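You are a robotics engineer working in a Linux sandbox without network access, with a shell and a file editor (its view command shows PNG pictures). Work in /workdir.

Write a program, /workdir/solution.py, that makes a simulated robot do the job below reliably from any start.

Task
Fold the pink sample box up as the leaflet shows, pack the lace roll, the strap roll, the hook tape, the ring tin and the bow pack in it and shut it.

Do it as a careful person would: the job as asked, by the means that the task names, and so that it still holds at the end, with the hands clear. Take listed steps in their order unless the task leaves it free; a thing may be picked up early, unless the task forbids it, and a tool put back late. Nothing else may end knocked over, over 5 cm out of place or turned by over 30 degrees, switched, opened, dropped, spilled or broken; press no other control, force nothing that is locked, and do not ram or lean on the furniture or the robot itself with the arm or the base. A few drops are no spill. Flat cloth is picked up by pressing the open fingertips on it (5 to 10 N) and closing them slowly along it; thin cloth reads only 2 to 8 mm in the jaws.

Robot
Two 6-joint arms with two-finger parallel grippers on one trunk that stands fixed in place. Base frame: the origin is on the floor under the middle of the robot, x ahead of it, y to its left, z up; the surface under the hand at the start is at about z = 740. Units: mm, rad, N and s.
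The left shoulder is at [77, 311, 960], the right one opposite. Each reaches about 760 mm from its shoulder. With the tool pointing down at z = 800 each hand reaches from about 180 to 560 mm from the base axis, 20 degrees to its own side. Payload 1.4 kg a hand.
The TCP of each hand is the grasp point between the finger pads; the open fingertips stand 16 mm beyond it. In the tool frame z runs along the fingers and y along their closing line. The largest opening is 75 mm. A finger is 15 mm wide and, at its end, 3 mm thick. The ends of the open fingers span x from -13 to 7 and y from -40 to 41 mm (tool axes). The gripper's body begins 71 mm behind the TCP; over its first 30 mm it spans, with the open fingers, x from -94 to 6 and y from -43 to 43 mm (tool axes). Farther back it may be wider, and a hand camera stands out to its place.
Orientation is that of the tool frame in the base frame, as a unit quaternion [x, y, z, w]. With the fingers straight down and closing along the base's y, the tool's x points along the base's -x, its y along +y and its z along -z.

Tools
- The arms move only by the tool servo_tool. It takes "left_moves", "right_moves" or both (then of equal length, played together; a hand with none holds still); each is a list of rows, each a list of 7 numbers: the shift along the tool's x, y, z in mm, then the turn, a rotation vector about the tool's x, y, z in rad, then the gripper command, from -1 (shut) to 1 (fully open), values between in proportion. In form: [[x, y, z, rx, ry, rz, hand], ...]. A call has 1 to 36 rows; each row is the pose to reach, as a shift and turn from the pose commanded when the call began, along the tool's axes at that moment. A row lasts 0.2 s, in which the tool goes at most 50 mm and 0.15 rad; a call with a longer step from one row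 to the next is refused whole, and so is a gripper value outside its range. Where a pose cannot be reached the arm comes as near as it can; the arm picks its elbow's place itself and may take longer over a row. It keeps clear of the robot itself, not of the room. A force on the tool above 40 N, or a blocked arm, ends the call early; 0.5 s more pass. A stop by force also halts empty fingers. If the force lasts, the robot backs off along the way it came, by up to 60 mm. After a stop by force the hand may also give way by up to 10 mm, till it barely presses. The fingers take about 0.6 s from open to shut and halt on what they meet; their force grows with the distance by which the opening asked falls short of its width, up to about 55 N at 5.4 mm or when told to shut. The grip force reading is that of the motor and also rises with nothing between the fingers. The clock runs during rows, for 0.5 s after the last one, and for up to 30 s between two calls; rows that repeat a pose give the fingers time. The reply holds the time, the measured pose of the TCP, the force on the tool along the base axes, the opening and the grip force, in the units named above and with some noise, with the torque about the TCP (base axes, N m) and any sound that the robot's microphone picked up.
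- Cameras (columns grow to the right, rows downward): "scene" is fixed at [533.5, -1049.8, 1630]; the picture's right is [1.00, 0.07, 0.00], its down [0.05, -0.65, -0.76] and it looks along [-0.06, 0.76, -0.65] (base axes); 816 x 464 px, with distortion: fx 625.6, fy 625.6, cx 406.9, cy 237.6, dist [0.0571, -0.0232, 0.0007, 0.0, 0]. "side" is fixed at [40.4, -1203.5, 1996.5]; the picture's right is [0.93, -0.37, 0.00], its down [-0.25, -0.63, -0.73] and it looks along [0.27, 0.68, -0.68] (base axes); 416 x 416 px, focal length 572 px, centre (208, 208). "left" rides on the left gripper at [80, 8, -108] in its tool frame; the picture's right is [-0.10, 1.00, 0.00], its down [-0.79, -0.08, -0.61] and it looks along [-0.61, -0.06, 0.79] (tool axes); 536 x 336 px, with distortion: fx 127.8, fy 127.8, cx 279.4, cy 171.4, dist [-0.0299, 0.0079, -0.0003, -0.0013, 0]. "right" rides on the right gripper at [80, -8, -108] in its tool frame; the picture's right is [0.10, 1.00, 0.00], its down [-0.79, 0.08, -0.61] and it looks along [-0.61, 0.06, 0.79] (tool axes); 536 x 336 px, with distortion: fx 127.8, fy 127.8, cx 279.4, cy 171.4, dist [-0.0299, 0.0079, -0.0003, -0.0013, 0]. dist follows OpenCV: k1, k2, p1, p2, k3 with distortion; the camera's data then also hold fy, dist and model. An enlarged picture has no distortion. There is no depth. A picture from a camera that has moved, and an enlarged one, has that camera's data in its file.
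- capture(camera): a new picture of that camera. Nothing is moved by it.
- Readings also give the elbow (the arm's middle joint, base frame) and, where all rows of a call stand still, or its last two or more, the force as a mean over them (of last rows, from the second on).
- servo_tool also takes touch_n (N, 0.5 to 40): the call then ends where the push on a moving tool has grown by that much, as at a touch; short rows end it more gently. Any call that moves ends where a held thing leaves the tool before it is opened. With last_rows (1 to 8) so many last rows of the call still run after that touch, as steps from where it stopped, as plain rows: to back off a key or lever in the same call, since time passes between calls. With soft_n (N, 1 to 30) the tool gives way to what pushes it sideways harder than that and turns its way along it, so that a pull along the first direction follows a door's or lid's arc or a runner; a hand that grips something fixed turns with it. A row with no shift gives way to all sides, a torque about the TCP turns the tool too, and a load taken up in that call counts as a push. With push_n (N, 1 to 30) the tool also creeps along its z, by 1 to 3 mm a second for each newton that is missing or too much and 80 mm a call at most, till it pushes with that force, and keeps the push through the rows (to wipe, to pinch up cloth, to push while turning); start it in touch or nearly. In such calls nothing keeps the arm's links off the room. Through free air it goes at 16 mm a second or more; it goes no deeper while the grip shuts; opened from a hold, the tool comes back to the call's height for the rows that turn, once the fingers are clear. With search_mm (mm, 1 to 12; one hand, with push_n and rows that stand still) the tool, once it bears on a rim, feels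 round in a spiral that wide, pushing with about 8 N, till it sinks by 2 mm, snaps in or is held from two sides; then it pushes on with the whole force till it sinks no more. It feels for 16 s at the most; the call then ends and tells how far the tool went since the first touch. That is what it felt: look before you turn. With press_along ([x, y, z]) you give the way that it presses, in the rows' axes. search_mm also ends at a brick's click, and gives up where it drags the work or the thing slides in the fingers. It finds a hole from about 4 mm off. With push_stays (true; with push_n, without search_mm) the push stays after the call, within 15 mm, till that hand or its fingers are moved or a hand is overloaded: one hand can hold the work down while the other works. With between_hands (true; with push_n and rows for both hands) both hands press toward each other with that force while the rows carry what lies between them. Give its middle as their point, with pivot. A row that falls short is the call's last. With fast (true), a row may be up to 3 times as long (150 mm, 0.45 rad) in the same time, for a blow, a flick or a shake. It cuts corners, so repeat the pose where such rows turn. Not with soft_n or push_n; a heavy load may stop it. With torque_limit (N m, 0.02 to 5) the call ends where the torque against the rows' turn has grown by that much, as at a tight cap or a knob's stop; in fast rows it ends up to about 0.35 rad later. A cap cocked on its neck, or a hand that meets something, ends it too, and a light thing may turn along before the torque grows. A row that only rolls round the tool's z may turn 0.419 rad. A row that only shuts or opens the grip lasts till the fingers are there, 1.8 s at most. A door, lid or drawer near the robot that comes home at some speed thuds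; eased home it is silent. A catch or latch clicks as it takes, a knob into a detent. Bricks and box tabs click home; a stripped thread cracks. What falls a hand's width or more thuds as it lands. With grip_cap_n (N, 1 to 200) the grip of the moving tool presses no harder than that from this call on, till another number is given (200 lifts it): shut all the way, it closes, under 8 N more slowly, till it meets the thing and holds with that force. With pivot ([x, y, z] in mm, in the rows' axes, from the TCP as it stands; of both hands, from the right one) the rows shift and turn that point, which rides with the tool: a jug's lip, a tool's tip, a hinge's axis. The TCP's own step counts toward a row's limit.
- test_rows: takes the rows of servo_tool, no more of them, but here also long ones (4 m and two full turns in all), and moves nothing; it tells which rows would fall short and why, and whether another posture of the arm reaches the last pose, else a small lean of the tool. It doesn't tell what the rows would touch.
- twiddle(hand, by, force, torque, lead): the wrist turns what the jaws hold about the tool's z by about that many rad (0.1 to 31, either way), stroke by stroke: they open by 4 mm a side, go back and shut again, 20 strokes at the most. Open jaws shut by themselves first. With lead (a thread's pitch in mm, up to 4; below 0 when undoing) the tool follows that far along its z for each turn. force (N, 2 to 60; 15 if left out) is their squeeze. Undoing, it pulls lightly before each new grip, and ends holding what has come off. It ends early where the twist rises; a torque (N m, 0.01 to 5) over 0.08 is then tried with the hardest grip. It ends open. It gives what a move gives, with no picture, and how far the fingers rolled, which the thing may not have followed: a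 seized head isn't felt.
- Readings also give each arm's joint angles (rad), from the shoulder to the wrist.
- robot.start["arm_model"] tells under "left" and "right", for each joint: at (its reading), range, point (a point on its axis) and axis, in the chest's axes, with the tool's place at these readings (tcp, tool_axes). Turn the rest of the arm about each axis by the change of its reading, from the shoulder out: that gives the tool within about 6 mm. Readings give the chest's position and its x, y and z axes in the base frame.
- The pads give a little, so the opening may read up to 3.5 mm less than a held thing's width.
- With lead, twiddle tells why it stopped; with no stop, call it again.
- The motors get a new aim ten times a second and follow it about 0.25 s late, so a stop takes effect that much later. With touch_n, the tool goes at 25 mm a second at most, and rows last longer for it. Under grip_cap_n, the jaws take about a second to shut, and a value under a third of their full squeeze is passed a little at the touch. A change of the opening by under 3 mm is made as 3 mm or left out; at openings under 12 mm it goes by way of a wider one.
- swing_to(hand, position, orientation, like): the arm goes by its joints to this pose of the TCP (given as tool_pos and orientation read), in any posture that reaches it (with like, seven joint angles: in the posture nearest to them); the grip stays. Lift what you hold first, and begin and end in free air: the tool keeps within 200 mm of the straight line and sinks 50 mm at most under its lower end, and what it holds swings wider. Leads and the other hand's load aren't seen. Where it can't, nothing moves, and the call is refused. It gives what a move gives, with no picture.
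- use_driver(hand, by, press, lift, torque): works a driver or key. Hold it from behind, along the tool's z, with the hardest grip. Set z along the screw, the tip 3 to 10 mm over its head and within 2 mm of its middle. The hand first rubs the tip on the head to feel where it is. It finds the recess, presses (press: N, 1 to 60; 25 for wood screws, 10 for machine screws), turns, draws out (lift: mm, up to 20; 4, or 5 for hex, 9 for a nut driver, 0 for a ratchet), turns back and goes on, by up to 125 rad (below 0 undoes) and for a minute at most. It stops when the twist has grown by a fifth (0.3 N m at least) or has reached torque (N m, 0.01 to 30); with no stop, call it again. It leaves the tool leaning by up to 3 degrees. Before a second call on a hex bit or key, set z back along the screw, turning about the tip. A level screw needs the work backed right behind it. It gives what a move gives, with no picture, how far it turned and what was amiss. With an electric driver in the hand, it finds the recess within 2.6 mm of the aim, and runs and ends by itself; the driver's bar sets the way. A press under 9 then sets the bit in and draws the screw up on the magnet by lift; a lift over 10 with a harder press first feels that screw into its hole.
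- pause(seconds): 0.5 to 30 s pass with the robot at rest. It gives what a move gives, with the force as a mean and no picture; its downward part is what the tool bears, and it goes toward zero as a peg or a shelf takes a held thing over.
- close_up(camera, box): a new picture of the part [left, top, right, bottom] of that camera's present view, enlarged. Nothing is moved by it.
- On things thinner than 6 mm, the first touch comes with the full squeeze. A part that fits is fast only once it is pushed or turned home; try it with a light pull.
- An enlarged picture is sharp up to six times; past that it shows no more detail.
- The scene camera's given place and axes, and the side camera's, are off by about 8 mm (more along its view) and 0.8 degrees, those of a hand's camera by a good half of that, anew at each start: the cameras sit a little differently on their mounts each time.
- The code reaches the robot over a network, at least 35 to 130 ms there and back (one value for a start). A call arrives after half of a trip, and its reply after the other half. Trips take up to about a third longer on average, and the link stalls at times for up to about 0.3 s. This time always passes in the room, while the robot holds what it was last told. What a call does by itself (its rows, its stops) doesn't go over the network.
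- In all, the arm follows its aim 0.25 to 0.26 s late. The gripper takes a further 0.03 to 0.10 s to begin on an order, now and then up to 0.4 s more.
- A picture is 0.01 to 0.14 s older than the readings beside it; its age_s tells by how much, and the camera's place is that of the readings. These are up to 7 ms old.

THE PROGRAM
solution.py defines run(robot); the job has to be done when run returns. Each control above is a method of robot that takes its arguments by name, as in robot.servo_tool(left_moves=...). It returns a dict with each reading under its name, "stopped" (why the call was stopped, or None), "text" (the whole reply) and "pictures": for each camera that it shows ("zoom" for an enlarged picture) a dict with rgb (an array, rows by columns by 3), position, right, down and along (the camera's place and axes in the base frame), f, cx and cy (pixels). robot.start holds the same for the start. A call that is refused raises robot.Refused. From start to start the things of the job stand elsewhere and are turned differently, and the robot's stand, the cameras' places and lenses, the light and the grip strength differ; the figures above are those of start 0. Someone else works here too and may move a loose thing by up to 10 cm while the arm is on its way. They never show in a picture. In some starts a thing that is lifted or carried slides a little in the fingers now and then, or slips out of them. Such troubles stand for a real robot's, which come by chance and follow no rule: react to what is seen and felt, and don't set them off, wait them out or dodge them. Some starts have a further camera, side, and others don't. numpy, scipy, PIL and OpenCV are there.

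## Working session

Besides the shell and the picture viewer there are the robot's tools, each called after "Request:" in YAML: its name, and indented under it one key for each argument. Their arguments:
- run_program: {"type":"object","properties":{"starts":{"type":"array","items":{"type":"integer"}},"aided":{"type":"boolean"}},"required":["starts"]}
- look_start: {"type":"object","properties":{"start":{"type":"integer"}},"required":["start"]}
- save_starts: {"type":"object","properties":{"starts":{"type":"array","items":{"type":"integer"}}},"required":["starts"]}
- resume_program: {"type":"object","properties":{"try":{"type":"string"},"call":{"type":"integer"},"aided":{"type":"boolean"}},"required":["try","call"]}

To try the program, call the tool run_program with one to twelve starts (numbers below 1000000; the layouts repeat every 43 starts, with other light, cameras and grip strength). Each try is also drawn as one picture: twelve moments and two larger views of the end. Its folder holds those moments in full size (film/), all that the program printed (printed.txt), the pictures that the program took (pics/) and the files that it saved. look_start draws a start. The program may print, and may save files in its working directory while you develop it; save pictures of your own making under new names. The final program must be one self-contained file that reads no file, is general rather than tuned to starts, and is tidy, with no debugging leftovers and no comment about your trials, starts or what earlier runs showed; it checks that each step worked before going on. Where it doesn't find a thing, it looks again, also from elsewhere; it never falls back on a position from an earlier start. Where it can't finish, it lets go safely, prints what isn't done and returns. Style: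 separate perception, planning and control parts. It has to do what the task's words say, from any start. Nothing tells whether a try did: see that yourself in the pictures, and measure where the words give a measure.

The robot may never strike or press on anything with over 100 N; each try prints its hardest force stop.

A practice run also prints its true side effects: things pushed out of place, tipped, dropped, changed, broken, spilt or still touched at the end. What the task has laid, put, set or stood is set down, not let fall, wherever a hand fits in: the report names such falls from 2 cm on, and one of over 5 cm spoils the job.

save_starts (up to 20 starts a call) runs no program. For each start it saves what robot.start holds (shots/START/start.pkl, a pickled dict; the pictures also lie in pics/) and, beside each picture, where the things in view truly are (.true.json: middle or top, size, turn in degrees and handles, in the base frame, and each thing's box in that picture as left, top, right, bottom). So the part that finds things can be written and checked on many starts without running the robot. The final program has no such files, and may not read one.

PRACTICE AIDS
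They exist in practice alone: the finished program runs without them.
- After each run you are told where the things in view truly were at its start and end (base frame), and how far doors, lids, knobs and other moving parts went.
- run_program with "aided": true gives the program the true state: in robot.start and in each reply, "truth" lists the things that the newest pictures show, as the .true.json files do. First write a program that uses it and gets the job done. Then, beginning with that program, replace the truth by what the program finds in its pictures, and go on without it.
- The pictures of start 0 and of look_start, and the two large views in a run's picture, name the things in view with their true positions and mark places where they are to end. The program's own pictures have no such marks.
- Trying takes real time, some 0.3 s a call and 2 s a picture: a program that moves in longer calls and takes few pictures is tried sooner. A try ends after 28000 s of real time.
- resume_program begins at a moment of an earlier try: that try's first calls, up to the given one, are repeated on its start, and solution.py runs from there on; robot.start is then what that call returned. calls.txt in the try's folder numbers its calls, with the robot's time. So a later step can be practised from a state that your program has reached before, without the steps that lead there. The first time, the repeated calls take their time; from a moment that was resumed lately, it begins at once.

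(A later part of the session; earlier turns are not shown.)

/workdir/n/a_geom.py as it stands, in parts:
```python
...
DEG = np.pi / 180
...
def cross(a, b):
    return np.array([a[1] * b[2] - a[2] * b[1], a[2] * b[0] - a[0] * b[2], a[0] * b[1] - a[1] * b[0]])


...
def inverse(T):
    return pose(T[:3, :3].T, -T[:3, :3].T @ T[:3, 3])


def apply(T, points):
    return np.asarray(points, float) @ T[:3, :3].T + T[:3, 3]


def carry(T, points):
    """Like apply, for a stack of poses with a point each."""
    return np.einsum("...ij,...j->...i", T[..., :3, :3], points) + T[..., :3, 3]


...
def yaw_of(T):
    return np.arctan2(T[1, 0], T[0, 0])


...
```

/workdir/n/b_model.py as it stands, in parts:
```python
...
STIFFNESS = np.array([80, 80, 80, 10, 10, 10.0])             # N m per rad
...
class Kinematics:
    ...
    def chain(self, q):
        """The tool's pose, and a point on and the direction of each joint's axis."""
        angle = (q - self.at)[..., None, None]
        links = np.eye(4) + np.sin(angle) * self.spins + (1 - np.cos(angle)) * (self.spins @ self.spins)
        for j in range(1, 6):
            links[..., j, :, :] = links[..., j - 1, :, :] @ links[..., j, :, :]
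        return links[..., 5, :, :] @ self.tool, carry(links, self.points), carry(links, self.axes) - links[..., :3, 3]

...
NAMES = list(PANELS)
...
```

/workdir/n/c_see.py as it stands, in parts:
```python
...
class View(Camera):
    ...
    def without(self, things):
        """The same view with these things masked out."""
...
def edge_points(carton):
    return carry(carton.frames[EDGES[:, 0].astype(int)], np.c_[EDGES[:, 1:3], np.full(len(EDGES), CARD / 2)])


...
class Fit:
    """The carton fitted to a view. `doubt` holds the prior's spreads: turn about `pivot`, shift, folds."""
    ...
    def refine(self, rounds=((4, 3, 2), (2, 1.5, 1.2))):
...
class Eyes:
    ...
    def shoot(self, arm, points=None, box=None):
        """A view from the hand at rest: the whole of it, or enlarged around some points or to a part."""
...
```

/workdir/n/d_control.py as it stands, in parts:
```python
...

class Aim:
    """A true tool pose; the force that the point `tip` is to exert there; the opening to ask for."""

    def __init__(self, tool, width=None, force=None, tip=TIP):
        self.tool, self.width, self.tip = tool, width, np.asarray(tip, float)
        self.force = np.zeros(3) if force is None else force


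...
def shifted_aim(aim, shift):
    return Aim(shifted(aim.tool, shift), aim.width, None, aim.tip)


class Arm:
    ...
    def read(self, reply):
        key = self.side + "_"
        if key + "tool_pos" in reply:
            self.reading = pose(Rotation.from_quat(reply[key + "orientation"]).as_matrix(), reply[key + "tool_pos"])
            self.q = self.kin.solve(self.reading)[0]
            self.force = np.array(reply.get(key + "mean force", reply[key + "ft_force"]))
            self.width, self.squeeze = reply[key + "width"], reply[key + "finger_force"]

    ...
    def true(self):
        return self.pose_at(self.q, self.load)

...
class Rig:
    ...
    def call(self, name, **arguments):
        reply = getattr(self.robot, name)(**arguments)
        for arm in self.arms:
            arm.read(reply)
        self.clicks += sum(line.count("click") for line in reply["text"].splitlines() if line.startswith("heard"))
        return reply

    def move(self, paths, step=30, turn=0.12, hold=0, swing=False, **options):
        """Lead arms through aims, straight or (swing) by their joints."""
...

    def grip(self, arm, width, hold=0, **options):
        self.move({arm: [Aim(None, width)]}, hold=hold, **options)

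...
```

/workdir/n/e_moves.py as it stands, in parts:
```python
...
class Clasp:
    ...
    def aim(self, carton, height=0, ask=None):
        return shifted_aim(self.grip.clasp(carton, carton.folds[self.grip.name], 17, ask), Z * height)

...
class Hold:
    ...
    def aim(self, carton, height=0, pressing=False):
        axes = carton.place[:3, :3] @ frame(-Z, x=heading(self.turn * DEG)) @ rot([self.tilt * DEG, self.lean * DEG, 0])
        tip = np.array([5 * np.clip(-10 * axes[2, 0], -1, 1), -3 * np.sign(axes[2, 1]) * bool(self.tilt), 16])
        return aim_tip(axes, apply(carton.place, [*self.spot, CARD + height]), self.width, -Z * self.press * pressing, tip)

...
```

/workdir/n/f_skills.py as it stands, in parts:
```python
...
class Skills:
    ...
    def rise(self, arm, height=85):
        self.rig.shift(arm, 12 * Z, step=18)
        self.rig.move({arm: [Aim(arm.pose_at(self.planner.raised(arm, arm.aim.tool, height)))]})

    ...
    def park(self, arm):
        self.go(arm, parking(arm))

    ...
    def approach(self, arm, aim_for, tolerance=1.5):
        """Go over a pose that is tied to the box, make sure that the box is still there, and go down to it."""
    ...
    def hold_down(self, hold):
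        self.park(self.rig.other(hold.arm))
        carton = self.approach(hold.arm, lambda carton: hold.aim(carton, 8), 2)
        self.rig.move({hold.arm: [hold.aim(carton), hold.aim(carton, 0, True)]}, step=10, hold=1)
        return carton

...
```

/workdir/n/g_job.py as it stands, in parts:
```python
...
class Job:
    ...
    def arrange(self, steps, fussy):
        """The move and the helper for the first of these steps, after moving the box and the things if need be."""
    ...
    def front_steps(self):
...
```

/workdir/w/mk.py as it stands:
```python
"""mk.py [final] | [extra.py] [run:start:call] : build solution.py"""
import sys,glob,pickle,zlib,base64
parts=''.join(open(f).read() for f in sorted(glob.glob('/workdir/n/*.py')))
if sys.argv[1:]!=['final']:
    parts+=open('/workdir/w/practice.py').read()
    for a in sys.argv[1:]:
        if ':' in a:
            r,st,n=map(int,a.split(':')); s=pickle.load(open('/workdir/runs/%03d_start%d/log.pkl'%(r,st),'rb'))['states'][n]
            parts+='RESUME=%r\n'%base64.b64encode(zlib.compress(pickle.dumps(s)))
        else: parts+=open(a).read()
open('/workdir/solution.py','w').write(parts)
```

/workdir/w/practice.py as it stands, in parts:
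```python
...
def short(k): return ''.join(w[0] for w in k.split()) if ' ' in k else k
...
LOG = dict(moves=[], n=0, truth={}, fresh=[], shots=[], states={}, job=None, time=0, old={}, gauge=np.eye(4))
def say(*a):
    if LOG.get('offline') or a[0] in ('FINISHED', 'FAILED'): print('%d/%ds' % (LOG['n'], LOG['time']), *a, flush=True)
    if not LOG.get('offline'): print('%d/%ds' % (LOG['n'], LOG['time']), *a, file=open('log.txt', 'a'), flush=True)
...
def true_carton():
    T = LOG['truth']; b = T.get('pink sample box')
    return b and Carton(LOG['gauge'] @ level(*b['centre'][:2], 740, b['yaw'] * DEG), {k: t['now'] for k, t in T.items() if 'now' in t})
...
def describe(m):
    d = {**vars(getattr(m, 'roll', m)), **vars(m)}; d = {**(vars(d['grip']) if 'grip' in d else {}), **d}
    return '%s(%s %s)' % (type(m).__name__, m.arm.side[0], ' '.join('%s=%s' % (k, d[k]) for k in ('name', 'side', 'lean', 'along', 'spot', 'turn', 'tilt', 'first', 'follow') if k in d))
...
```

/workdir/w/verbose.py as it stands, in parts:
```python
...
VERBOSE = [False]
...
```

```bash
cd /workdir; cat n/g_job.py
```

```text
# ---------------------------------------------------------------------------
# The job
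# ---------------------------------------------------------------------------

SIDES = "left", "right"


class Step:
    """A part of the folding: what it needs of the hands, what they do, and the folds that it should leave."""

    def __init__(self, what, need, act, result, lack, slack=0, bearable=2.3, on_table=False):
        self.what, self.need, self.act, self.result = what, need, act, result
        self.lack, self.slack = lack, slack         # by how many degrees it is not done; how many will do at a pinch
        self.bearable, self.on_table = bearable, on_table


def short_of(angle, *names):
    return lambda carton: angle - sum(carton.folds[name] for name in names)


class Job:
    def __init__(self, robot):
        self.rig = Rig(robot)
        self.arms, self.eyes = self.rig.arms, Eyes(self.rig)
        self.room = self.eyes.room
        self.planner = Planner(self.room, self.arms)
        self.skills = Skills(self.rig, self.eyes, self.planner)
        self.doing = "finding the blank and the things"

    @property
    def carton(self):
        return self.eyes.carton

    # -- looking around --

    def overviews(self):
        """Ever longer lists of scans, by both hands and from more and more lookouts."""
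        scans = []
        for arm in self.arms:
            self.skills.park(arm)
        for tools in zip(*map(lookouts, self.arms)):
            for arm, tool in zip(self.arms, tools):
                self.skills.go(arm, tool)
                scans.append(self.eyes.scan(arm))
            yield scans

    def survey(self):
        """Find the blank and the room, calibrate both arms on the blank, and find the things."""
        eyes, skills = self.eyes, self.skills
        for scans in self.overviews():
            for scan in scans[-2:]:
                eyes.sight_blank(scan[0].balance())
            views = [view for scan in scans for view in scan[1:]]
            if len(scans) > 2 and self.carton and eyes.find_room(views):
                break
        else:
            raise Trouble("the blank, the table or the leaflet is not in sight")
        for arm in self.arms:
            skills.park(self.rig.other(arm))
            seen = 0
            for tool in self.planner.sighting_poses(eyes.cameras[arm], self.carton, 11):
                skills.go(arm, tool)
                seen += eyes.sight_blank(eyes.shoot(arm, edge_points(self.carton)))
            if seen < 6:
                raise Trouble("the %s hand's camera does not make out the blank" % arm.side)
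        eyes.find_room(views)
        if not eyes.find_things(views):
            self.take_stock()
        for thing in self.room.things:
            if thing.place is None:
                raise Trouble("the %s is not in sight" % thing.name)

    def take_stock(self):
        """Find the box and the loose things anew. A thing that stays hidden is taken to be where it was seen last."""
        eyes, box_found = self.eyes, False
        for thing in self.room.loose_things:
            thing.seen = False
        for scans in self.overviews():
            box_found = any([eyes.track(scan[0], 9) for scan in scans[-2:]]) or box_found
            views = [view for scan in scans for view in scan[1:]]
            if (eyes.find_things(views, 125) or len(scans) > 4 and eyes.find_things(views)) and box_found:
                return
        if not box_found:
            raise Trouble("the box is not in sight")

    def recover(self):
        self.skills.let_go()
        self.take_stock()

    # -- making room --

    def put_aside(self, thing, sweep):
        for _ in range(3):
            cost, pick, put = self.planner.grasps(self.carton, thing, free_spots(self.planner, thing, sweep))
            if cost >= UNFIT:
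                break
            try:
                return self.skills.transfer(pick, put)
            except Trouble:
                self.recover()
        raise Trouble("the %s cannot be put aside" % thing.name)

    def standing_walls(self):
        return [name for name in ("left side", "right side", "front wall") if self.carton.folds[name] > 60]

    def move_box(self, place):
        """Draw the box to a place, in as many goes as the arms' reach asks for."""
        for _ in range(4):
            if displacement(self.carton.place, place) < 14:
                return
            plans = []
            for share in (1, 0.6, 0.3):
                sweep = self.planner.sweep(self.carton, between(self.carton.place, place, share))[::3]
                need = Clasp.need(self.arms, self.standing_walls(), sweep) if self.standing_walls() else \
                    Need(self.carton, Hold.options(self.arms, [(0, y) for y in (0, 50, 100)], 12, places=[sweep[-1].place]))
                cost, move, _ = self.planner.meet(need)
                plans.append((cost + 3 * (1 - share), move))
            cost, move = min(plans, key=lambda plan: plan[0])
            if cost >= UNFIT:
                raise Trouble("the box cannot be moved")
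            (self.skills.draw if self.standing_walls() else self.skills.drag)(move)

    def arrange(self, steps, fussy):
        """The move and the helper for the first of these steps, after moving the box and the things if need be."""
        step, planner = steps[0], self.planner
        needs = [step.need(self.carton)]
        cost, move, helper = planner.meet(needs[0])
        if cost > step.bearable - fussy or step.on_table and planner.overhang(self.carton.place) > 0:
            carton = self.carton
            for done, later in zip(steps, steps[1:]):
                carton = carton.folded(done.result)
                if later.lack(carton) > 0:
                    needs.append(later.need(carton))
            place, things = planner.best_place(self.carton, needs, step.on_table, bool(self.standing_walls()))
            if place is not None:
                for thing in things:
                    self.put_aside(thing, planner.sweep(self.carton, place))
                self.move_box(place)
                cost, move, helper = planner.meet(step.need(self.carton))
        if cost >= UNFIT:
            raise Trouble("the hands cannot get at it")
        return [move] if helper is None else [move, helper]

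    # -- folding --

    def perform(self, steps):
        """Do steps in their order, each until it is seen to be done."""
        for index, step in enumerate(steps):
            self.doing = step.what
            for attempt in range(6):
                if step.lack(self.carton) <= step.slack * min(1, attempt / 3):
                    break
                try:
                    step.act(*self.arrange(steps[index:], 0.5 * min(attempt, 2)))
                except Trouble as trouble:
                    print("%s: %s; trying again" % (step.what, trouble))
                    self.recover()
            if step.lack(self.carton) > step.slack:
                raise Trouble("it does not stay as it should")

    def easiest_first(self, chains):
        """Chains of steps whose order is free, joined into one."""
        return sum(sorted(chains, key=lambda chain: self.planner.meet(chain[0].need(self.carton))[0]), [])

    def raising(self, name, enough, peak, result):
        panels = Straddle(None, name, 1, 0, 0).panels
        return Step("bending up the " + name, lambda carton: Straddle.need(self.arms, carton, name),
                    lambda grip: self.skills.raise_panel(grip, enough, peak),
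                    {panel: result / len(panels) for panel in panels}, short_of(enough, *panels), 3)

    def standing(self, name, wanted):
        return [self.raising(name, 55, 128, 70),
                Step("creasing the " + name, lambda carton: Overfold.need(self.arms, carton, name),
                     lambda grip: self.skills.overfold(grip, wanted), {name: wanted}, short_of(wanted - 3, name), 4)]

    def side_steps(self):
        return self.easiest_first([self.standing(side + " side", 88) for side in SIDES])

    def front_steps(self):
        ears = [[Step("folding in the " + name, functools.partial(Roll.need, self.arms, name=name), self.skills.fold_ear,
                      {name: 88}, short_of(enough, name), 6)]
                for end, enough in (("front", 76), ("back", 84)) for name in ("left %s ear" % end, "right %s ear" % end)]
        front = "front wall", "wall top", "inner wall"
        return self.easiest_first(ears) + [
            self.raising("wall top", 20, 100, 25),
            Step("locking the front wall", functools.partial(RollOver.need, self.arms), self.skills.lock_front,
                 dict.fromkeys(front, 90), short_of(255, *front), bearable=2.8)]

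    def wing_steps(self):
        flap = "lid flap"
        return self.easiest_first([self.standing(side + " lid wing", 89) for side in SIDES]) + [
            self.raising(flap, 56, peak_for(58), 60),
            Step("easing the lid flap", lambda carton: Clasp.need(self.arms, [flap], [carton, carton.folded({flap: 26})]),
                 self.skills.bend_back, {}, lambda carton: carton.folds[flap] - 67, 8, bearable=4)]

    def lid_steps(self):
        lid = "back wall", "lid"
        return [Step("lifting the lid", functools.partial(WingLift.need, self.arms), self.skills.crease_lid,
                     {"back wall": 15, "lid": 3}, short_of(12, *lid), 3, on_table=True),
                Step("standing the back wall up", functools.partial(LidPush.need, self.arms, shutting=False), self.skills.stand_lid,
                     {"back wall": 45, "lid": 7}, short_of(36, "back wall"), 8, on_table=True),
                Step("shutting the lid", functools.partial(LidPush.need, self.arms, shutting=True), self.skills.shut_lid,
                     {"back wall": 90, "lid": 90}, short_of(175, *lid), 3, on_table=True)]

    # -- packing --

    def pack(self, thing):
        self.doing = "packing the " + thing.name
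        for attempt in range(7):
            if thing.packed:
                return
            try:
                for anywhere in (False, True):
                    cost, pick, put = self.planner.grasps(self.carton, thing, slots(self.carton, thing, self.room.things, anywhere))
                    if cost < 4:
                        break
                if cost >= (4 if attempt < 2 else UNFIT):
                    self.put_aside(thing, [self.carton] * 2)
                else:
                    self.skills.transfer(pick, put)
                    thing.packed = lies_inside(self.carton, thing)
            except Trouble as trouble:
                print("%s: %s; trying again" % (self.doing, trouble))
                self.recover()
        if not thing.packed:
            raise Trouble("it does not get into the box")

    def run(self):
        self.survey()
        self.fold_and_pack()

    def fold_and_pack(self):
        for steps in (self.side_steps, self.front_steps, self.wing_steps):
            self.perform(steps())
        lift, stand, shut = self.lid_steps()
        self.perform([lift, stand])
        for thing in self.room.things:
            self.pack(thing)
        self.perform([shut])
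        for arm in self.arms:
            self.skills.park(arm)


def run(robot):
    job = Job(robot)
    try:
        job.run()
        print("The box is folded, packed and shut.")
    except (Trouble, robot.Refused) as trouble:
        job.skills.let_go()
        print("Not done: %s and what comes after it (%s)." % (job.doing, trouble))
```

```bash
cd /workdir; cat > w/z1.py <<'EOF'

def snap(tag, half=70):
    """True folds, and a picture from the scene camera."""
    rig = LOG['job'].rig
    p = rig.robot.start['pictures'].get('scene') if rig.robot.start['pictures'].get('scene') else None
    cam = LOG.setdefault('scene', None) or rig.call('capture', camera='scene')['pictures']['scene']; LOG['scene'] = cam
    c = apply(LOG['job'].carton.place, [0, -90, 30]) - np.array(cam['position'])
    u = cam['cx'] + cam['f'] * (c @ np.array(cam['right'])) / (c @ np.array(cam['along'])); v = cam['cy'] + cam['f'] * (c @ np.array(cam['down'])) / (c @ np.array(cam['along']))
    r = rig.call('close_up', camera='scene', box=[int(u - half), int(v - half * 0.7), int(u + half), int(v + half * 0.7)])
    t = true_carton()
    say('     snap', tag, ' '.join('%s=%.0f' % (short(k), t.folds[k]) for k in NAMES if abs(t.folds[k]) > 1), 'box', t.place[:2, 3], '%.1f' % (yaw_of(t.place) / DEG))
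def main(job):
    sk, rig = job.skills, job.rig
    steps = job.front_steps()[-1:]
    roll, hold = job.arrange(steps, 0); arm = roll.arm
    say(describe(roll), describe(hold))
    sk.hold_down(hold)
    carton = sk.approach(arm, lambda carton: shifted_aim(roll.aim(carton, roll.LIFT[0]), 8 * Z), 0.8)
    VERBOSE[0] = 1
    for step in roll.LIFT + roll.ROLL[:1]:
        rig.move({arm: [roll.aim(carton, step)]}, step=8); snap(str(step))
    VERBOSE[0] = 0
    sk.rise(hold.arm); snap('risen'); sk.park(hold.arm); snap('parked')
    VERBOSE[0] = 1
    for step in roll.ROLL[1:]:
        rig.move({arm: [roll.aim(carton, step)]}, step=8); snap(str(step))
EOF
python3 w/mk.py w/verbose.py w/z1.py 61:0:399
```

```text
(no output)
```

Request:
resume_program:
  try: "061_start0"
  call: 399
  aided: true

```text
start 0: the program ran to its end; ended at 716 s after 52 calls; force stops 2, the hardest at 40 N; side effects: trim box front is still touched; trim box roll is still touched; trim box inner is still touched; picture: runs/062_start0/film.png
truly, at the start (base frame, mm): pink sample box middle [466.0, 69.0, 741.0], turned -167.0 degrees; lace roll middle [466.0, 343.0, 752.0], turned 137.0 degrees; pink sample box inside top [467.0, 67.0, 743.0], turned -167.0 degrees; strap roll middle [613.0, 293.0, 749.0], turned 169.0 degrees; hook tape middle [696.0, -281.0, 754.0], turned 41.0 degrees; ring tin middle [546.0, -323.0, 750.0], turned -33.0 degrees; bow pack middle [530.0, -407.0, 751.0], turned -65.0 degrees; pink sample box right lid wing middle [400.0, -158.0, 741.0], turned to 0.0 degrees (shut 90.0, open 0.0); pink sample box right back ear middle [368.0, -60.0, 741.0], turned to 0.0 degrees (shut 90.0, open 0.0); pink sample box lid middle [511.0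, -130.0, 741.0], turned to 0.0 degrees (shut 90.0, open 0.0); pink sample box lid flap middle [532.0, -222.0, 741.0], turned to 0.0 degrees (shut 90.0, open 0.0); pink sample box back wall middle [489.0, -33.0, 741.0], turned to -0.0 degrees (shut 90.0, open 0.0); pink sample box right side middle [345.0, 41.0, 741.0], turned to 0.0 degrees (shut 90.0, open 0.0); pink sample box inner wall middle [432.0, 220.0, 741.0], turned to 0.0 degrees (shut 90.0, open 0.0); pink sample box left lid wing middle [623.0, -107.0, 741.0], turned to 0.0 degrees (shut 90.0, open 0.0); pink sample box wall top middle [438.0, 196.0, 741.0], turned to -0.0 degrees (shut 90.0, open 0.0)
truly, at the end (base frame, mm): pink sample box middle [382.0, 31.0, 742.0], turned 168.0 degrees; lace roll middle [466.0, 343.0, 752.0], turned 137.0 degrees; pink sample box inside top [382.0, 30.0, 743.0], turned 168.0 degrees; strap roll middle [613.0, 293.0, 749.0], turned 169.0 degrees; hook tape middle [696.0, -281.0, 754.0], turned 41.0 degrees; ring tin middle [546.0, -323.0, 750.0], turned -33.0 degrees; bow pack middle [530.0, -407.0, 751.0], turned -65.0 degrees; pink sample box wall top middle [408.0, 152.0, 762.0], turned to 69.5 degrees (shut 90.0, open 0.0); pink sample box front wall middle [404.0, 132.0, 750.0], turned to 22.4 degrees (shut 90.0, open 0.0); pink sample box inner wall middle [408.0, 150.0, 788.0], turned to 1.4 degrees (shut 90.0, open 0.0); pink sample box right front ear middle [327.0, 128.0, 765.0], turned to 81.0 degrees (shut 90.0, open 0.0); pink sample box left front ear middle [473.0, 97.0, 766.0], turned to 80.6 degrees (shut 90.0, open 0.0); pink sample box right side middle [282.0, 53.0, 764.0], turned to 87.0 degrees (shut 90.0, open 0.0); pink sample box left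 side middle [484.0, 10.0, 764.0], turned to 85.2 degrees (shut 90.0, open 0.0); pink sample box right back ear middle [290.0, -30.0, 765.0], turned to 86.9 degrees (shut 90.0, open 0.0); pink sample box left back ear middle [442.0, -63.0, 766.0], turned to 85.6 degrees (shut 90.0, open 0.0)
truly, parts that move: pink sample box right lid wing turns from 90 (shut) to 0 (open) degrees: 0 at the start, 0 to 0.1 on the way, 0.1 at the end; pink sample box right back ear turns from 90 (shut) to 0 (open) degrees: 0 at the start, -30.4 to 153.8 on the way, 86.9 at the end; pink sample box lid turns from 90 (shut) to 0 (open) degrees: 0 at the start, 0 to 0.7 on the way, 0 at the end; pink sample box lid flap turns from 90 (shut) to 0 (open) degrees: 0 at the start, 0 to 0 on the way, 0 at the end; pink sample box back wall turns from 90 (shut) to 0 (open) degrees: -0 at the start, -0.6 to 0.3 on the way, -0 at the end; pink sample box right side turns from 90 (shut) to 0 (open) degrees: 0 at the start, 0 to 148.9 on the way, 87 at the end; pink sample box inner wall turns from 90 (shut) to 0 (open) degrees: 0 at the start, -0.8 to 13.4 on the way, 1.4 at the end; pink sample box left lid wing turns from 90 (shut) to 0 (open) degrees: 0 at the start, 0 to 0.1 on the way, 0.1 at the end
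451/716s FINISHED
```

```bash
cd /workdir; cat runs/062_start0/log.txt | cut -c1-220; ls runs/062_start0/pics | head -40
```

```text
399/0s == state: finding the blank and the things
399/0s RollOver(l name=front wall side=1 lean=0 along=0) Hold(r lean=12 spot=(20, 35) turn=330 tilt=0)
402/674s  see r  0.98/175/0.04 (385 74 170) wt=11 iw=8 rs=89 rfe=81 rbe=87 ls=84 lfe=73 lbe=85 | err [-0.2  2.1  1. ] 0.5 wt:-10 lfe:+3 0.1s
408/684s  see l  0.98/131/0.01 (384 71 170)  | err [-0.4 -1.2 -0.7] 0.5 wt:-9 iw:+9 0.1s
413/690s     mv l tip [   1.5 -189.8    3.4] aim [   0.  -189.6    4. ] rot [ 0.3 -0.3  0.1] F [5. 2. 2.] w 0.1/0 ask 0
414/690s NOTE ['taken']
415/690s      snap (-108, 4, -25, 0, 0, 0, 0, 25) wt=21 rs=88 rfe=81 rbe=87 ls=85 lfe=70 lbe=86 box [385.3  72.3] 169.6
416/691s     mv l tip [   1.4 -176.     2.4] aim [   0.  -176.6    3. ] rot [ 0.  -0.2 -0. ] F [-3. -1. -0.] w 0.1/0 ask 0
417/691s      snap (-95, 3, -25, 0, 0, 0, 0, 25) wt=21 rs=88 rfe=81 rbe=87 ls=85 lfe=70 lbe=86 box [385.3  72.3] 169.6
418/692s     mv l tip [   1.7 -170.2    6.1] aim [   0.  -162.6    3. ] rot [-0.2  0.2  0.4] F [ 2. -7.  2.] w 0.0/0 ask 0
419/692s      snap (-81, 3, -25, 0, 3, 0, 0, 28) wt=23 iw=1 rs=88 rfe=81 rbe=87 ls=85 lfe=70 lbe=86 box [385.3  72.3] 169.6
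420/694s     mv l tip [   2.1 -162.2   19.4] aim [   0.  -157.6   13. ] rot [-0.1 -0.4  0.6] F [ 2. -6.  2.] w 0.0/0 ask 0
421/694s      snap (-76, 13, -25, 0, 4, -1.5, 4, 36) wt=38 iw=6 rs=88 rfe=81 rbe=87 ls=85 lfe=70 lbe=86 box [385.3  72.3] 169.6
422/695s     mv l tip [   2.  -151.5   32.2] aim [   0.1 -149.7   24. ] rot [-0.  -0.7  0.4] F [-2. -6.  1.] w 0.0/0 ask 0
423/695s      snap (-68, 24, -25, 0, 4, -2, 10, 40) fw=5 wt=47 iw=10 rs=88 rfe=81 rbe=87 ls=85 lfe=70 lbe=86 box [385.3  72.3] 169.6
424/696s     mv l tip [   2.4 -126.6   51.1] aim [   0.1 -129.8   46. ] rot [ 1.2 -0.5  0.2] F [-1. -5. -1.] w 0.0/0 ask 0
425/696s      snap (-48, 46, -25, 0, 4.5, -1.5, 30, 45) fw=20 wt=62 iw=11 rs=88 rfe=81 rbe=87 ls=85 lfe=70 lbe=86 box [385.3  72.3] 169.6
426/697s     mv l tip [   1.9 -112.2   58.9] aim [   0.2 -114.8   57. ] rot [ 0.8 -0.6  0. ] F [-1. -4.  0.] w 0.0/0 ask 0
427/697s      snap (-33, 57, -25, 0, 4.5, 0, 45, 45) fw=32 wt=66 iw=11 rs=87 rfe=81 rbe=87 ls=85 lfe=72 lbe=86 box [385.3  72.3] 169.6
428/698s     mv l tip [  1.9 -96.7  63.9] aim [  0.2 -99.8  63. ] rot [ 0.8 -0.3  0.2] F [ 2. -2. -0.] w 0.0/0 ask 0
429/698s      snap (-18, 63, -25, 0, 4.5, 1, 60, 45) fw=46 wt=67 iw=10 rs=85 rfe=82 rbe=87 ls=85 lfe=76 lbe=86 box [385.3  72.3] 169.6
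430/699s     mv l tip [  1.8 -74.2  65.4] aim [  0.2 -81.9  65. ] rot [ 1.   0.1 -0.3] F [-3. -3.  1.] w 0.1/0 ask 0
431/699s      snap (0, 65, -25, 0, 5, 2.5, 75, 45) fw=67 wt=66 iw=9 rs=84 rfe=86 rbe=87 ls=85 lfe=83 lbe=86 box [385.3  72.3] 169.6
432/700s     mv l tip [  2.1 -52.4  61.5] aim [  0.2 -63.8  62. ] rot [ 1.9 -0.3 -0.4] F [-3. -2.  1.] w 0.1/0 ask 0
433/700s      snap (18, 62, -24, 0, 5, 4, 90, 52) fw=88 wt=60 iw=8 rs=84 rfe=94 rbe=87 ls=85 lfe=102 lbe=86 box [385.3  72.3] 169.6
434/702s     mv l tip [  1.4 -61.9  50.5] aim [  0.2 -57.8  58. ] rot [-1.9 -0.1 -0.2] F [ 4. -0.  5.] w 43.5/0 ask 44
435/702s      snap (24, 58, -20, 44, 1.5, 7, 90, 66) fw=12 wt=111 iw=9 rs=87 rfe=81 rbe=87 ls=85 lfe=81 lbe=86 box [385.3  72.3] 169.6
438/705s      snap risen fw=12 wt=111 iw=9 rs=87 rfe=81 rbe=87 ls=85 lfe=81 lbe=86 box [385.3  72.3] 169.6
441/710s      snap parked fw=11 wt=111 iw=8 rs=87 rfe=81 rbe=87 ls=85 lfe=81 lbe=86 box [385.3  71.3] 169.6
442/712s     mv l tip [ 12.  -68.9  19.6] aim [  0.1 -56.8  47. ] rot [-4.1 -2.3 -0.9] F [-1. -1.  0.] w 43.6/0 ask 44
443/712s      snap (25, 47, -18, 44, 1, 10, 90, 95) fw=17 wt=65 iw=2 rs=87 rfe=81 rbe=87 ls=85 lfe=81 lbe=86 box [382.6  60.2] 170.6
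444/713s     mv l tip [ 10.9 -73.2  15.7] aim [  0.1 -58.8  41. ] rot [-4.  -2.  -0.4] F [ 3. -0.  0.] w 29.2/0 ask 28
445/713s      snap (23, 41, -12, 28, 0, 10, 90, 112) fw=19 wt=65 iw=1 rs=87 rfe=81 rbe=87 ls=85 lfe=81 lbe=86 box [381.8  52.2] 170.6
446/714s     mv l tip [  8.7 -72.3   9.9] aim [  0.1 -60.7  27. ] rot [-2.6 -1.6 -0.1] F [-2. -2.  2.] w 26.4/1 ask 25
447/714s      snap (21, 27, -5, 25, 0, 9, 90, 140) fw=19 wt=65 iw=1 rs=87 rfe=81 rbe=87 ls=85 lfe=81 lbe=86 box [381.   47.1] 170.6
448/715s     mv l tip [  7.1 -70.6  10.1] aim [  0.  -61.6  12. ] rot [-1.6 -1.7 -0.1] F [ 6. -4.  6.] w 23.8/3 ask 23
449/715s      snap (20, 12, 0, 23, 0, 5, 90, 160) fw=23 wt=70 iw=1 rs=87 rfe=81 rbe=87 ls=85 lfe=81 lbe=86 box [382.1  43.2] 169.6
450/716s     mv l tip [  6.6 -69.5  10.1] aim [  0.  -61.6   8. ] rot [-1.3 -1.6 -0. ] F [ 1. -2.  5.] w 23.8/2 ask 23
451/716s      snap (20, 8, 0, 23, 0, 3, 90, 160) fw=22 wt=70 iw=1 rs=87 rfe=81 rbe=87 ls=85 lfe=81 lbe=86 box [382.1  42.2] 169.6
451/716s FINISHED
451/716s == state: finding the blank and the things
451_zoom.json
451_zoom.png
457_zoom.json
457_zoom.png
463_scene.json
463_scene.png
464_zoom.json
464_zoom.png
466_zoom.json
466_zoom.png
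468_zoom.json
468_zoom.png
470_zoom.json
470_zoom.png
472_zoom.json
472_zoom.png
474_zoom.json
474_zoom.png
476_zoom.json
476_zoom.png
478_zoom.json
478_zoom.png
480_zoom.json
480_zoom.png
482_zoom.json
482_zoom.png
484_zoom.json
484_zoom.png
487_zoom.json
487_zoom.png
490_zoom.json
490_zoom.png
492_zoom.json
492_zoom.png
494_zoom.json
494_zoom.png
496_zoom.json
496_zoom.png
498_zoom.json
498_zoom.png
```

```bash
cd /workdir; grep -n "def move" -A42 src/d_*.py | head -70; python3 - <<'EOF'
import sys; sys.path.insert(0,'w')
from PIL import Image
ims=[Image.open('runs/062_start0/pics/%d_zoom.png'%n) for n in (472,476,480,482,484,490)]
w,h=ims[0].size; print(w,h)
M=Image.new('RGB',(3*540,2*378))
for i,im in enumerate(ims): M.paste(im.resize((540,378)),((i%3)*540,(i//3)*378))
M.save('w/m.png')
EOF
```

```text
99:    def move(self, paths, step=30, turn=0.12, hold=0, swing=False, **options):
100-        """Lead arms through aims, straight or (swing) by their joints. False if it ended early."""
101-        step, turn = min(step, 38), min(turn, 0.125)
102-        tracks = {arm: [(arm.wanted, arm.opening)] for arm in paths}
103-        for aims in zip(*paths.values()):
104-            legs = {}
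105-            for arm, aim in zip(paths, aims):
106-                start, opening = tracks[arm][-1]
107-                end = start
108-                if aim.tool is not None:
109-                    arm.goal, end, arm.load = arm.order(aim)
110-                    end, arm.aim = end + arm.bias, aim
111-                legs[arm] = start, end, opening if aim.width is None else aim.width
112-            count = max(self.rows_needed(arm, *legs[arm][:2], step, turn, swing) for arm in paths)
113-            for arm, (start, end, opening) in legs.items():
114-                tracks[arm] += [(q, opening) for q in self.leg(arm, start, end, count, swing)]
115-        tracks = {arm: track[1:] + track[-1:] * hold for arm, track in tracks.items()}
116-        for first in range(0, len(next(iter(tracks.values()))), 36):
117-            rows = {arm: [arm.row(*point) for point in track[first:first + 36]] for arm, track in tracks.items()}
118-            reply = self.call("servo_tool", **{arm.side + "_moves": [r[0] for r in rows[arm]] for arm in paths}, **options)
119-            for arm in paths:
120-                arm.commanded = rows[arm][-1][1]
121-                arm.wanted, arm.opening = tracks[arm][first + len(rows[arm]) - 1]
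122-            if reply["stopped"] or "out of reach" in reply["text"]:
123-                for arm in paths:
124-                    arm.resync()
125-                return False
126-        return True
127-
128-    @staticmethod
129-    def leg(arm, start, end, count, swing):
130-        shares = np.arange(1, count) / count
131-        if swing:
132-            return [start + t * (end - start) for t in shares] + [end]
133-        A, B = arm.kin.forward(start), arm.kin.forward(end)
134-        return [arm.kin.solve(between(A, B, t))[0] for t in shares] + [end]
135-
136-    def rows_needed(self, arm, start, end, step, turn, swing):
137-        probes = 6 if swing else 1
138-        poses = [arm.kin.forward(q) for q in [start] + self.leg(arm, start, end, probes, swing)]
139-        strides = [inverse(A) @ B for A, B in zip(poses, poses[1:])]
140-        need = max(max(np.linalg.norm(D[:3, 3]) / step, np.linalg.norm(rotvec(D[:3, :3])) / turn) for D in strides)
141-        return max(1, int(np.ceil(need * probes)))
816 459
```

View /workdir/w/m.png

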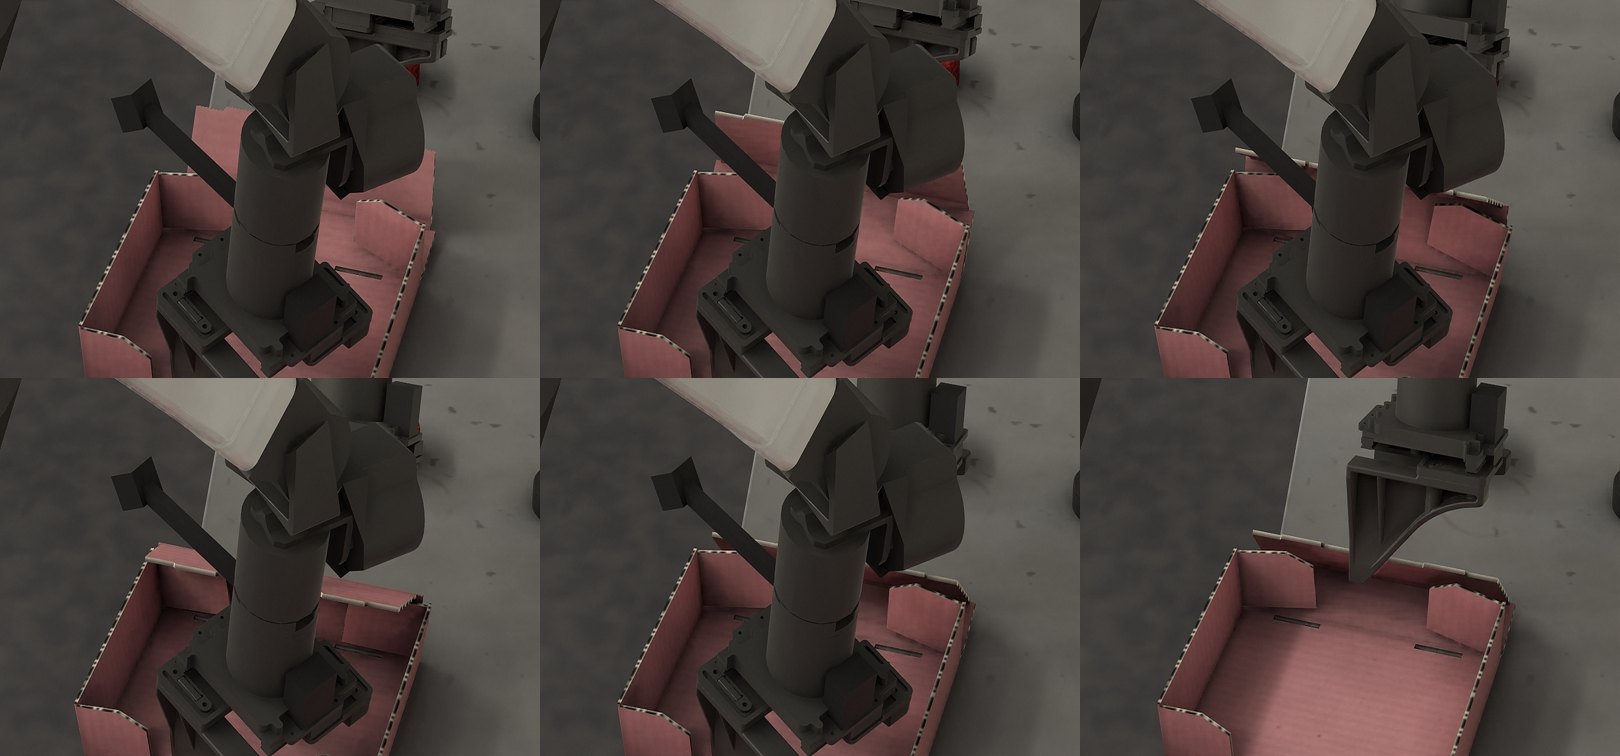

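```bash
cd /workdir; cat w/ed.py; python3 - <<'EOF'
import re
s=open('n/d_control.py').read()
s=s.replace('''    def grip(self, arm, width, hold=0, **options):''','''    def follow(self, arm, aims, **options):
        """Lead a loaded tool through aims, one at a time, making up for what it missed the last one by."""
        for aim in aims:
            self.move({arm: aim if isinstance(aim, list) else [aim]}, **options)
            arm.bias = np.clip(arm.bias + 0.6 * (arm.goal + arm.flex * arm.load - arm.q), -BIAS, BIAS)

    def grip(self, arm, width, hold=0, **options):''')
s=s.replace('''class Aim:
''','''BIAS = np.array([30, 30, 30, 70, 70, 40]) * 1e-3       # the most by which a joint's command is trimmed


class Aim:
''',1)
open('n/d_control.py','w').write(s)
EOF
cat > w/snap.py <<'EOF'

def snap(tag, half=70, at=(0, -90, 30)):
    """True folds, and a picture from the scene camera."""
    rig = LOG['job'].rig
    cam = LOG.setdefault('scene', None) or rig.call('capture', camera='scene')['pictures']['scene']; LOG['scene'] = cam
    c = apply(LOG['job'].carton.place, at) - np.array(cam['position'])
    u = cam['cx'] + cam['f'] * (c @ np.array(cam['right'])) / (c @ np.array(cam['along'])); v = cam['cy'] + cam['f'] * (c @ np.array(cam['down'])) / (c @ np.array(cam['along']))
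    r = rig.call('close_up', camera='scene', box=[int(u - half), int(v - half * 0.6), int(u + half), int(v + half * 0.6)])
    t = true_carton(); P = inverse(t.place); out = []
    for a in LOG.get('watch', []):
        out += [a.side[0], apply(P @ a.true(), a.aim.tip).round() + [0, 82, 0], 'aim', (apply(P @ a.aim.tool, a.aim.tip).round() + [0, 82, 0])[1:], 'w%.0f/%.0f' % (a.width, a.squeeze)]
    old = LOG.setdefault('snapped', {}); now = {k: round(t.folds[k]) for k in NAMES}; now['box'] = (*t.place[:2, 3].round().astype(int).tolist(), round(yaw_of(t.place) / DEG))
    say(tag, *out, ' '.join('%s=%s' % (short(k), v) for k, v in now.items() if old.get(k, 0) != v)); old.update(now)
EOF
cat > w/z2.py <<'EOF'

LIFT = [(-108, 4, -25, 0, 0, 0), (-97, 3, -25, 0, 0, 0), (-88, 4, -25, 0, 4, 0), (-80, 16, -25, 0, 4.6, 0), (-70, 29, -25, 0, 4.3, 0), (-58, 39, -25, 0, 4, 0),
        (-45, 47, -25, 0, 4, 0), (-31, 55, -25, 0, 4, 0.5), (-16, 60, -25, 0, 4, 1.5), (4, 63, -25, 0, 3.7, 3), (24, 60, -20, 0, 3, 4.5)]
ROLL = [(25, 57, -17, 44, 2, 6), (25, 47, -17, 44, 1, 9), (23, 41, -12, 28, 0, 10), (21, 27, -5, 25, 0, 9), (20, 12, 0, 23, 0, 5), (20, 8, 0, 23, 0, 3)]
def main(job):
    sk, rig = job.skills, job.rig
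    steps = job.front_steps()[-1:]
    roll, hold = job.arrange(steps, 0); arm = roll.arm; LOG['watch'] = [arm]
    say(describe(roll), describe(hold))
    sk.hold_down(hold)
    carton = sk.approach(arm, lambda carton: shifted_aim(roll.aim(carton, LIFT[0]), 8 * Z), 0.8)
    for step in LIFT:
        rig.follow(arm, [roll.aim(carton, step)], step=8); snap('')
    rig.follow(arm, [[roll.aim(carton, step) for step in np.linspace(LIFT[-1], ROLL[0], 7)[1:]]], step=8); snap('open')
    sk.rise(hold.arm); sk.park(hold.arm); snap('parked')
    for a, b in zip(ROLL, ROLL[1:]):
        rig.follow(arm, [[roll.aim(carton, step) for step in np.linspace(a, b, 4)[1:]]], step=8); snap('')
    for squeeze in (25, 40, 200):
        if arm.width > 14:
            rig.move({arm: [roll.aim(carton, (12, 10, 0, 15, 0, 1), 0)]}, step=8, hold=4, grip_cap_n=squeeze); snap('shut')
EOF
python3 w/mk.py w/snap.py w/z2.py 61:0:399
```

```text
def sub(path, old, new, count=1):
    path='/workdir/'+path; s=open(path).read(); assert old in s, (path, old); open(path,'w').write(s.replace(old,new,count))
def cut(path, a, b, new):
    path='/workdir/'+path; s=open(path).read(); i=s.index(a); j=s.index(b,i) if b else len(s); open(path,'w').write(s[:i]+new+s[j:])
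```

Request:
resume_program:
  try: "061_start0"
  call: 399
  aided: true

```text
start 0: the program ran to its end; ended at 722 s after 55 calls; force stops 0; side effects: trim box roll is still touched; trim box inner is still touched; picture: runs/063_start0/film.png
truly, at the start (base frame, mm): pink sample box middle [466.0, 69.0, 741.0], turned -167.0 degrees; lace roll middle [466.0, 343.0, 752.0], turned 137.0 degrees; pink sample box inside top [467.0, 67.0, 743.0], turned -167.0 degrees; strap roll middle [613.0, 293.0, 749.0], turned 169.0 degrees; hook tape middle [696.0, -281.0, 754.0], turned 41.0 degrees; ring tin middle [546.0, -323.0, 750.0], turned -33.0 degrees; bow pack middle [530.0, -407.0, 751.0], turned -65.0 degrees; pink sample box right lid wing middle [400.0, -158.0, 741.0], turned to 0.0 degrees (shut 90.0, open 0.0); pink sample box right back ear middle [368.0, -60.0, 741.0], turned to 0.0 degrees (shut 90.0, open 0.0); pink sample box lid middle [511.0, -130.0, 741.0], turned to 0.0 degrees (shut 90.0, open 0.0); pink sample box lid flap middle [532.0, -222.0, 741.0], turned to 0.0 degrees (shut 90.0, open 0.0); pink sample box back wall middle [489.0, -33.0, 741.0], turned to -0.0 degrees (shut 90.0, open 0.0); pink sample box right side middle [345.0, 41.0, 741.0], turned to 0.0 degrees (shut 90.0, open 0.0); pink sample box inner wall middle [432.0, 220.0, 741.0], turned to 0.0 degrees (shut 90.0, open 0.0); pink sample box left lid wing middle [623.0, -107.0, 741.0], turned to 0.0 degrees (shut 90.0, open 0.0); pink sample box wall top middle [438.0, 196.0, 741.0], turned to -0.0 degrees (shut 90.0, open 0.0)
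truly, at the end (base frame, mm): pink sample box middle [377.0, 12.0, 742.0], turned 168.0 degrees; lace roll middle [466.0, 343.0, 752.0], turned 137.0 degrees; pink sample box inside top [376.0, 10.0, 743.0], turned 168.0 degrees; strap roll middle [613.0, 293.0, 749.0], turned 169.0 degrees; hook tape middle [696.0, -281.0, 754.0], turned 41.0 degrees; ring tin middle [546.0, -323.0, 750.0], turned -33.0 degrees; bow pack middle [530.0, -407.0, 751.0], turned -65.0 degrees; pink sample box inner wall middle [402.0, 135.0, 783.0], turned to 2.1 degrees (shut 90.0, open 0.0); pink sample box wall top middle [402.0, 134.0, 757.0], turned to 72.2 degrees (shut 90.0, open 0.0); pink sample box front wall middle [398.0, 113.0, 748.0], turned to 15.3 degrees (shut 90.0, open 0.0); pink sample box right front ear middle [321.0, 108.0, 765.0], turned to 80.8 degrees (shut 90.0, open 0.0); pink sample box left front ear middle [468.0, 78.0, 767.0], turned to 80.4 degrees (shut 90.0, open 0.0); pink sample box right side middle [276.0, 33.0, 764.0], turned to 87.6 degrees (shut 90.0, open 0.0); pink sample box left side middle [478.0, -9.0, 764.0], turned to 83.9 degrees (shut 90.0, open 0.0); pink sample box right back ear middle [285.0, -50.0, 765.0], turned to 86.9 degrees (shut 90.0, open 0.0); pink sample box left back ear middle [437.0, -83.0, 767.0], turned to 85.6 degrees (shut 90.0, open 0.0)
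truly, parts that move: pink sample box right lid wing turns from 90 (shut) to 0 (open) degrees: 0 at the start, 0 to 0.1 on the way, 0.1 at the end; pink sample box right back ear turns from 90 (shut) to 0 (open) degrees: 0 at the start, 0 to 86.9 on the way, 86.9 at the end; pink sample box lid turns from 90 (shut) to 0 (open) degrees: 0 at the start, 0 to 0 on the way, 0 at the end; pink sample box lid flap turns from 90 (shut) to 0 (open) degrees: 0 at the start, 0 to 0 on the way, 0 at the end; pink sample box back wall turns from 90 (shut) to 0 (open) degrees: -0 at the start, -0.1 to -0 on the way, -0.1 at the end; pink sample box right side turns from 90 (shut) to 0 (open) degrees: 0 at the start, 0 to 88.2 on the way, 87.6 at the end; pink sample box inner wall turns from 90 (shut) to 0 (open) degrees: 0 at the start, -0.4 to 11.8 on the way, 2.1 at the end; pink sample box left lid wing turns from 90 (shut) to 0 (open) degrees: 0 at the start, 0 to 0.1 on the way, 0.1 at the end
454/722s FINISHED
```

```bash
cd /workdir; cat $(ls -d runs/* | tail -1)/log.txt | cut -c1-200 | grep -v " see "
```

```text
399/0s == state: finding the blank and the things
399/0s RollOver(l name=front wall side=1 lean=0 along=0) Hold(r lean=12 spot=(20, 35) turn=330 tilt=0)
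414/691s NOTE ['taken']
415/691s  l [   1. -107.    5.] aim [-107.    4.] w0/0 wt=21 rs=88 rfe=81 rbe=87 ls=85 lfe=70 lbe=86 box=(385, 72, 170)
417/692s  l [  2. -96.   4.] aim [-96.   3.] w0/0 
419/693s  l [  3. -88.   8.] aim [-87.   4.] w0/0 wt=24 iw=1
421/694s  l [  2. -80.  20.] aim [-79.  16.] w0/0 wt=36 iw=6
423/695s  l [  2. -71.  30.] aim [-69.  29.] w0/0 fw=2 wt=46 iw=10
425/696s  l [  1. -56.  40.] aim [-57.  39.] w0/0 fw=6 wt=59 iw=12
427/697s  l [  1. -40.  45.] aim [-44.  47.] w0/0 fw=10 wt=79
429/698s  l [  2. -32.  48.] aim [-30.  55.] w0/0 fw=16 wt=85 iw=11
431/700s  l [  0. -15.  57.] aim [-15.  60.] w0/0 fw=30 wt=88 iw=10 lfe=72
433/701s  l [ 0.  4. 59.] aim [ 5. 63.] w0/0 fw=38 wt=97 iw=9 rs=86 lfe=77
435/702s  l [-1. 24. 57.] aim [25. 60.] w0/1 fw=53 wt=98 rs=85 rfe=89 lfe=97
437/704s open l [-2. 33. 58.] aim [26. 57.] w43/0 fw=8 wt=117 iw=10 rs=88 rfe=81 lfe=81
439/707s route right cost 26.0
442/712s parked l [-1. 33. 58.] aim [26. 57.] w44/0 wt=118 iw=9 ls=84
444/714s  l [-1.  4. 35.] aim [17. 47.] w44/0 wt=92 iw=1 box=(384, 63, 171)
446/715s  l [  2. -14.  29.] aim [-6. 41.] w28/0 fw=13 wt=71 box=(377, 43, 171)
448/717s  l [  0. -17.  25.] aim [-18.  27.] w25/1 fw=14 lfe=80 box=(378, 33, 171)
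450/718s  l [ -1. -19.  18.] aim [-25.  12.] w25/0 box=(378, 27, 170)
452/720s  l [ -3. -20.  13.] aim [-25.   8.] w25/0 wt=70
454/722s shut l [  0. -35.  17.] aim [-37.  10.] w2/28 fw=15 wt=72 iw=2 box=(378, 23, 170)
454/722s FINISHED
454/722s == state: finding the blank and the things
```

```bash
cd /workdir; cat >> w/snap.py <<'EOF'
def felt(a):
    T, points, axes = a.kin.chain(a.q); J = np.cross(axes, carry(T, a.aim.tip) - points) / 1000
    tau = (a.wanted - a.q) * STIFFNESS; w = np.array([1, 1, 1, 2, 2, 2.0])
    return np.linalg.lstsq(J * w[:, None], tau * w, rcond=None)[0]
def probe(a, tag=''):
    """The tip by the readings and by the hand's camera against the true carton; the felt force; the true folds."""
    e = LOG['job'].eyes; v = e.shoot(a, edge_points(e.carton)); t = true_carton(); P = inverse(t.place)
    f = Fit(v.without(e.room.things), t, np.r_[[2 * DEG] * 3, [8] * 3, [0.3] * len(NAMES)], v.tool[:3, 3]).refine()
    show = lambda p: (p + [0, 81.6, 0])[1:].round().astype(int)
    old = LOG.setdefault('snapped', {}); now = {k: round(t.folds[k]) for k in NAMES}; now['box'] = (*t.place[:2, 3].round().astype(int).tolist(), round(yaw_of(t.place) / DEG))
    say(tag, 'aim', show(apply(P @ a.aim.tool, a.aim.tip)), 'read', show(apply(P @ a.true(), a.aim.tip)), 'cam', show(apply(inverse(f.carton.place) @ v.tool, a.aim.tip)), 'F', (P[:3, :3] @ felt(a))[1:],
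        'w%.0f/%.0f' % (a.width, a.squeeze), ' '.join('%s=%s' % (short(k), v) for k, v in now.items() if old.get(k, 0) != v)); old.update(now)
EOF
cat > w/z2.py <<'EOF'

LIFT = [(-108, 4, -25, 0, 0, 0), (-97, 3, -25, 0, 0, 0), (-88, 4, -25, 0, 4, 0), (-81, 17, -25, 0, 4.6, 0), (-72, 30, -25, 0, 4.3, -0.5), (-60, 43, -25, 0, 4, -1),
        (-46, 53, -25, 0, 4, -1), (-31, 60, -25, 0, 4, 0), (-15, 64, -25, 0, 4, 1), (4, 64, -25, 0, 3.7, 2.5), (22, 59, -22, 0, 3, 4)]
ROLL = [(23, 56, -17, 44, 2, 6), (24, 47, -17, 44, 1, 9), (23, 41, -12, 28, 0, 10), (21, 27, -5, 25, 0, 9), (20, 12, 0, 23, 0, 5), (20, 8, 0, 23, 0, 3)]
def main(job):
    sk, rig = job.skills, job.rig
    steps = job.front_steps()[-1:]
    roll, hold = job.arrange(steps, 0); arm = roll.arm; LOG['watch'] = [arm]
    say(describe(roll), describe(hold))
    sk.hold_down(hold)
    carton = sk.approach(arm, lambda carton: shifted_aim(roll.aim(carton, LIFT[0]), 8 * Z), 0.8)
    for step in LIFT:
        rig.move({arm: [roll.aim(carton, step)]}, step=8); probe(arm)
    rig.move({arm: [roll.aim(carton, step) for step in np.linspace(LIFT[-1], ROLL[0], 7)[1:]]}, step=8); probe(arm, 'open')
    sk.rise(hold.arm); sk.park(hold.arm); probe(arm, 'parked')
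    for a, b in zip(ROLL, ROLL[1:]):
        rig.move({arm: [roll.aim(carton, step) for step in np.linspace(a, b, 4)[1:]]}, step=8); probe(arm)
    for squeeze in (25, 40, 200):
        if arm.width > 14:
            rig.move({arm: [roll.aim(carton, (12, 10, 0, 15, 0, 1), 0)]}, step=8, hold=4, grip_cap_n=squeeze); probe(arm, 'shut')
EOF
cat > w/last.sh <<'EOF'
#!/bin/bash
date; cat $(ls -d /workdir/runs/* | tail -${2:-1} | head -1)/log.txt | cut -c1-${1:-200} | grep -v " see \|== state\|taken" | sed 's/^[0-9]*\/[0-9]*s *//'
EOF
chmod +x w/last.sh; python3 w/mk.py w/snap.py w/z2.py 61:0:399
```

```text
(no output)
```

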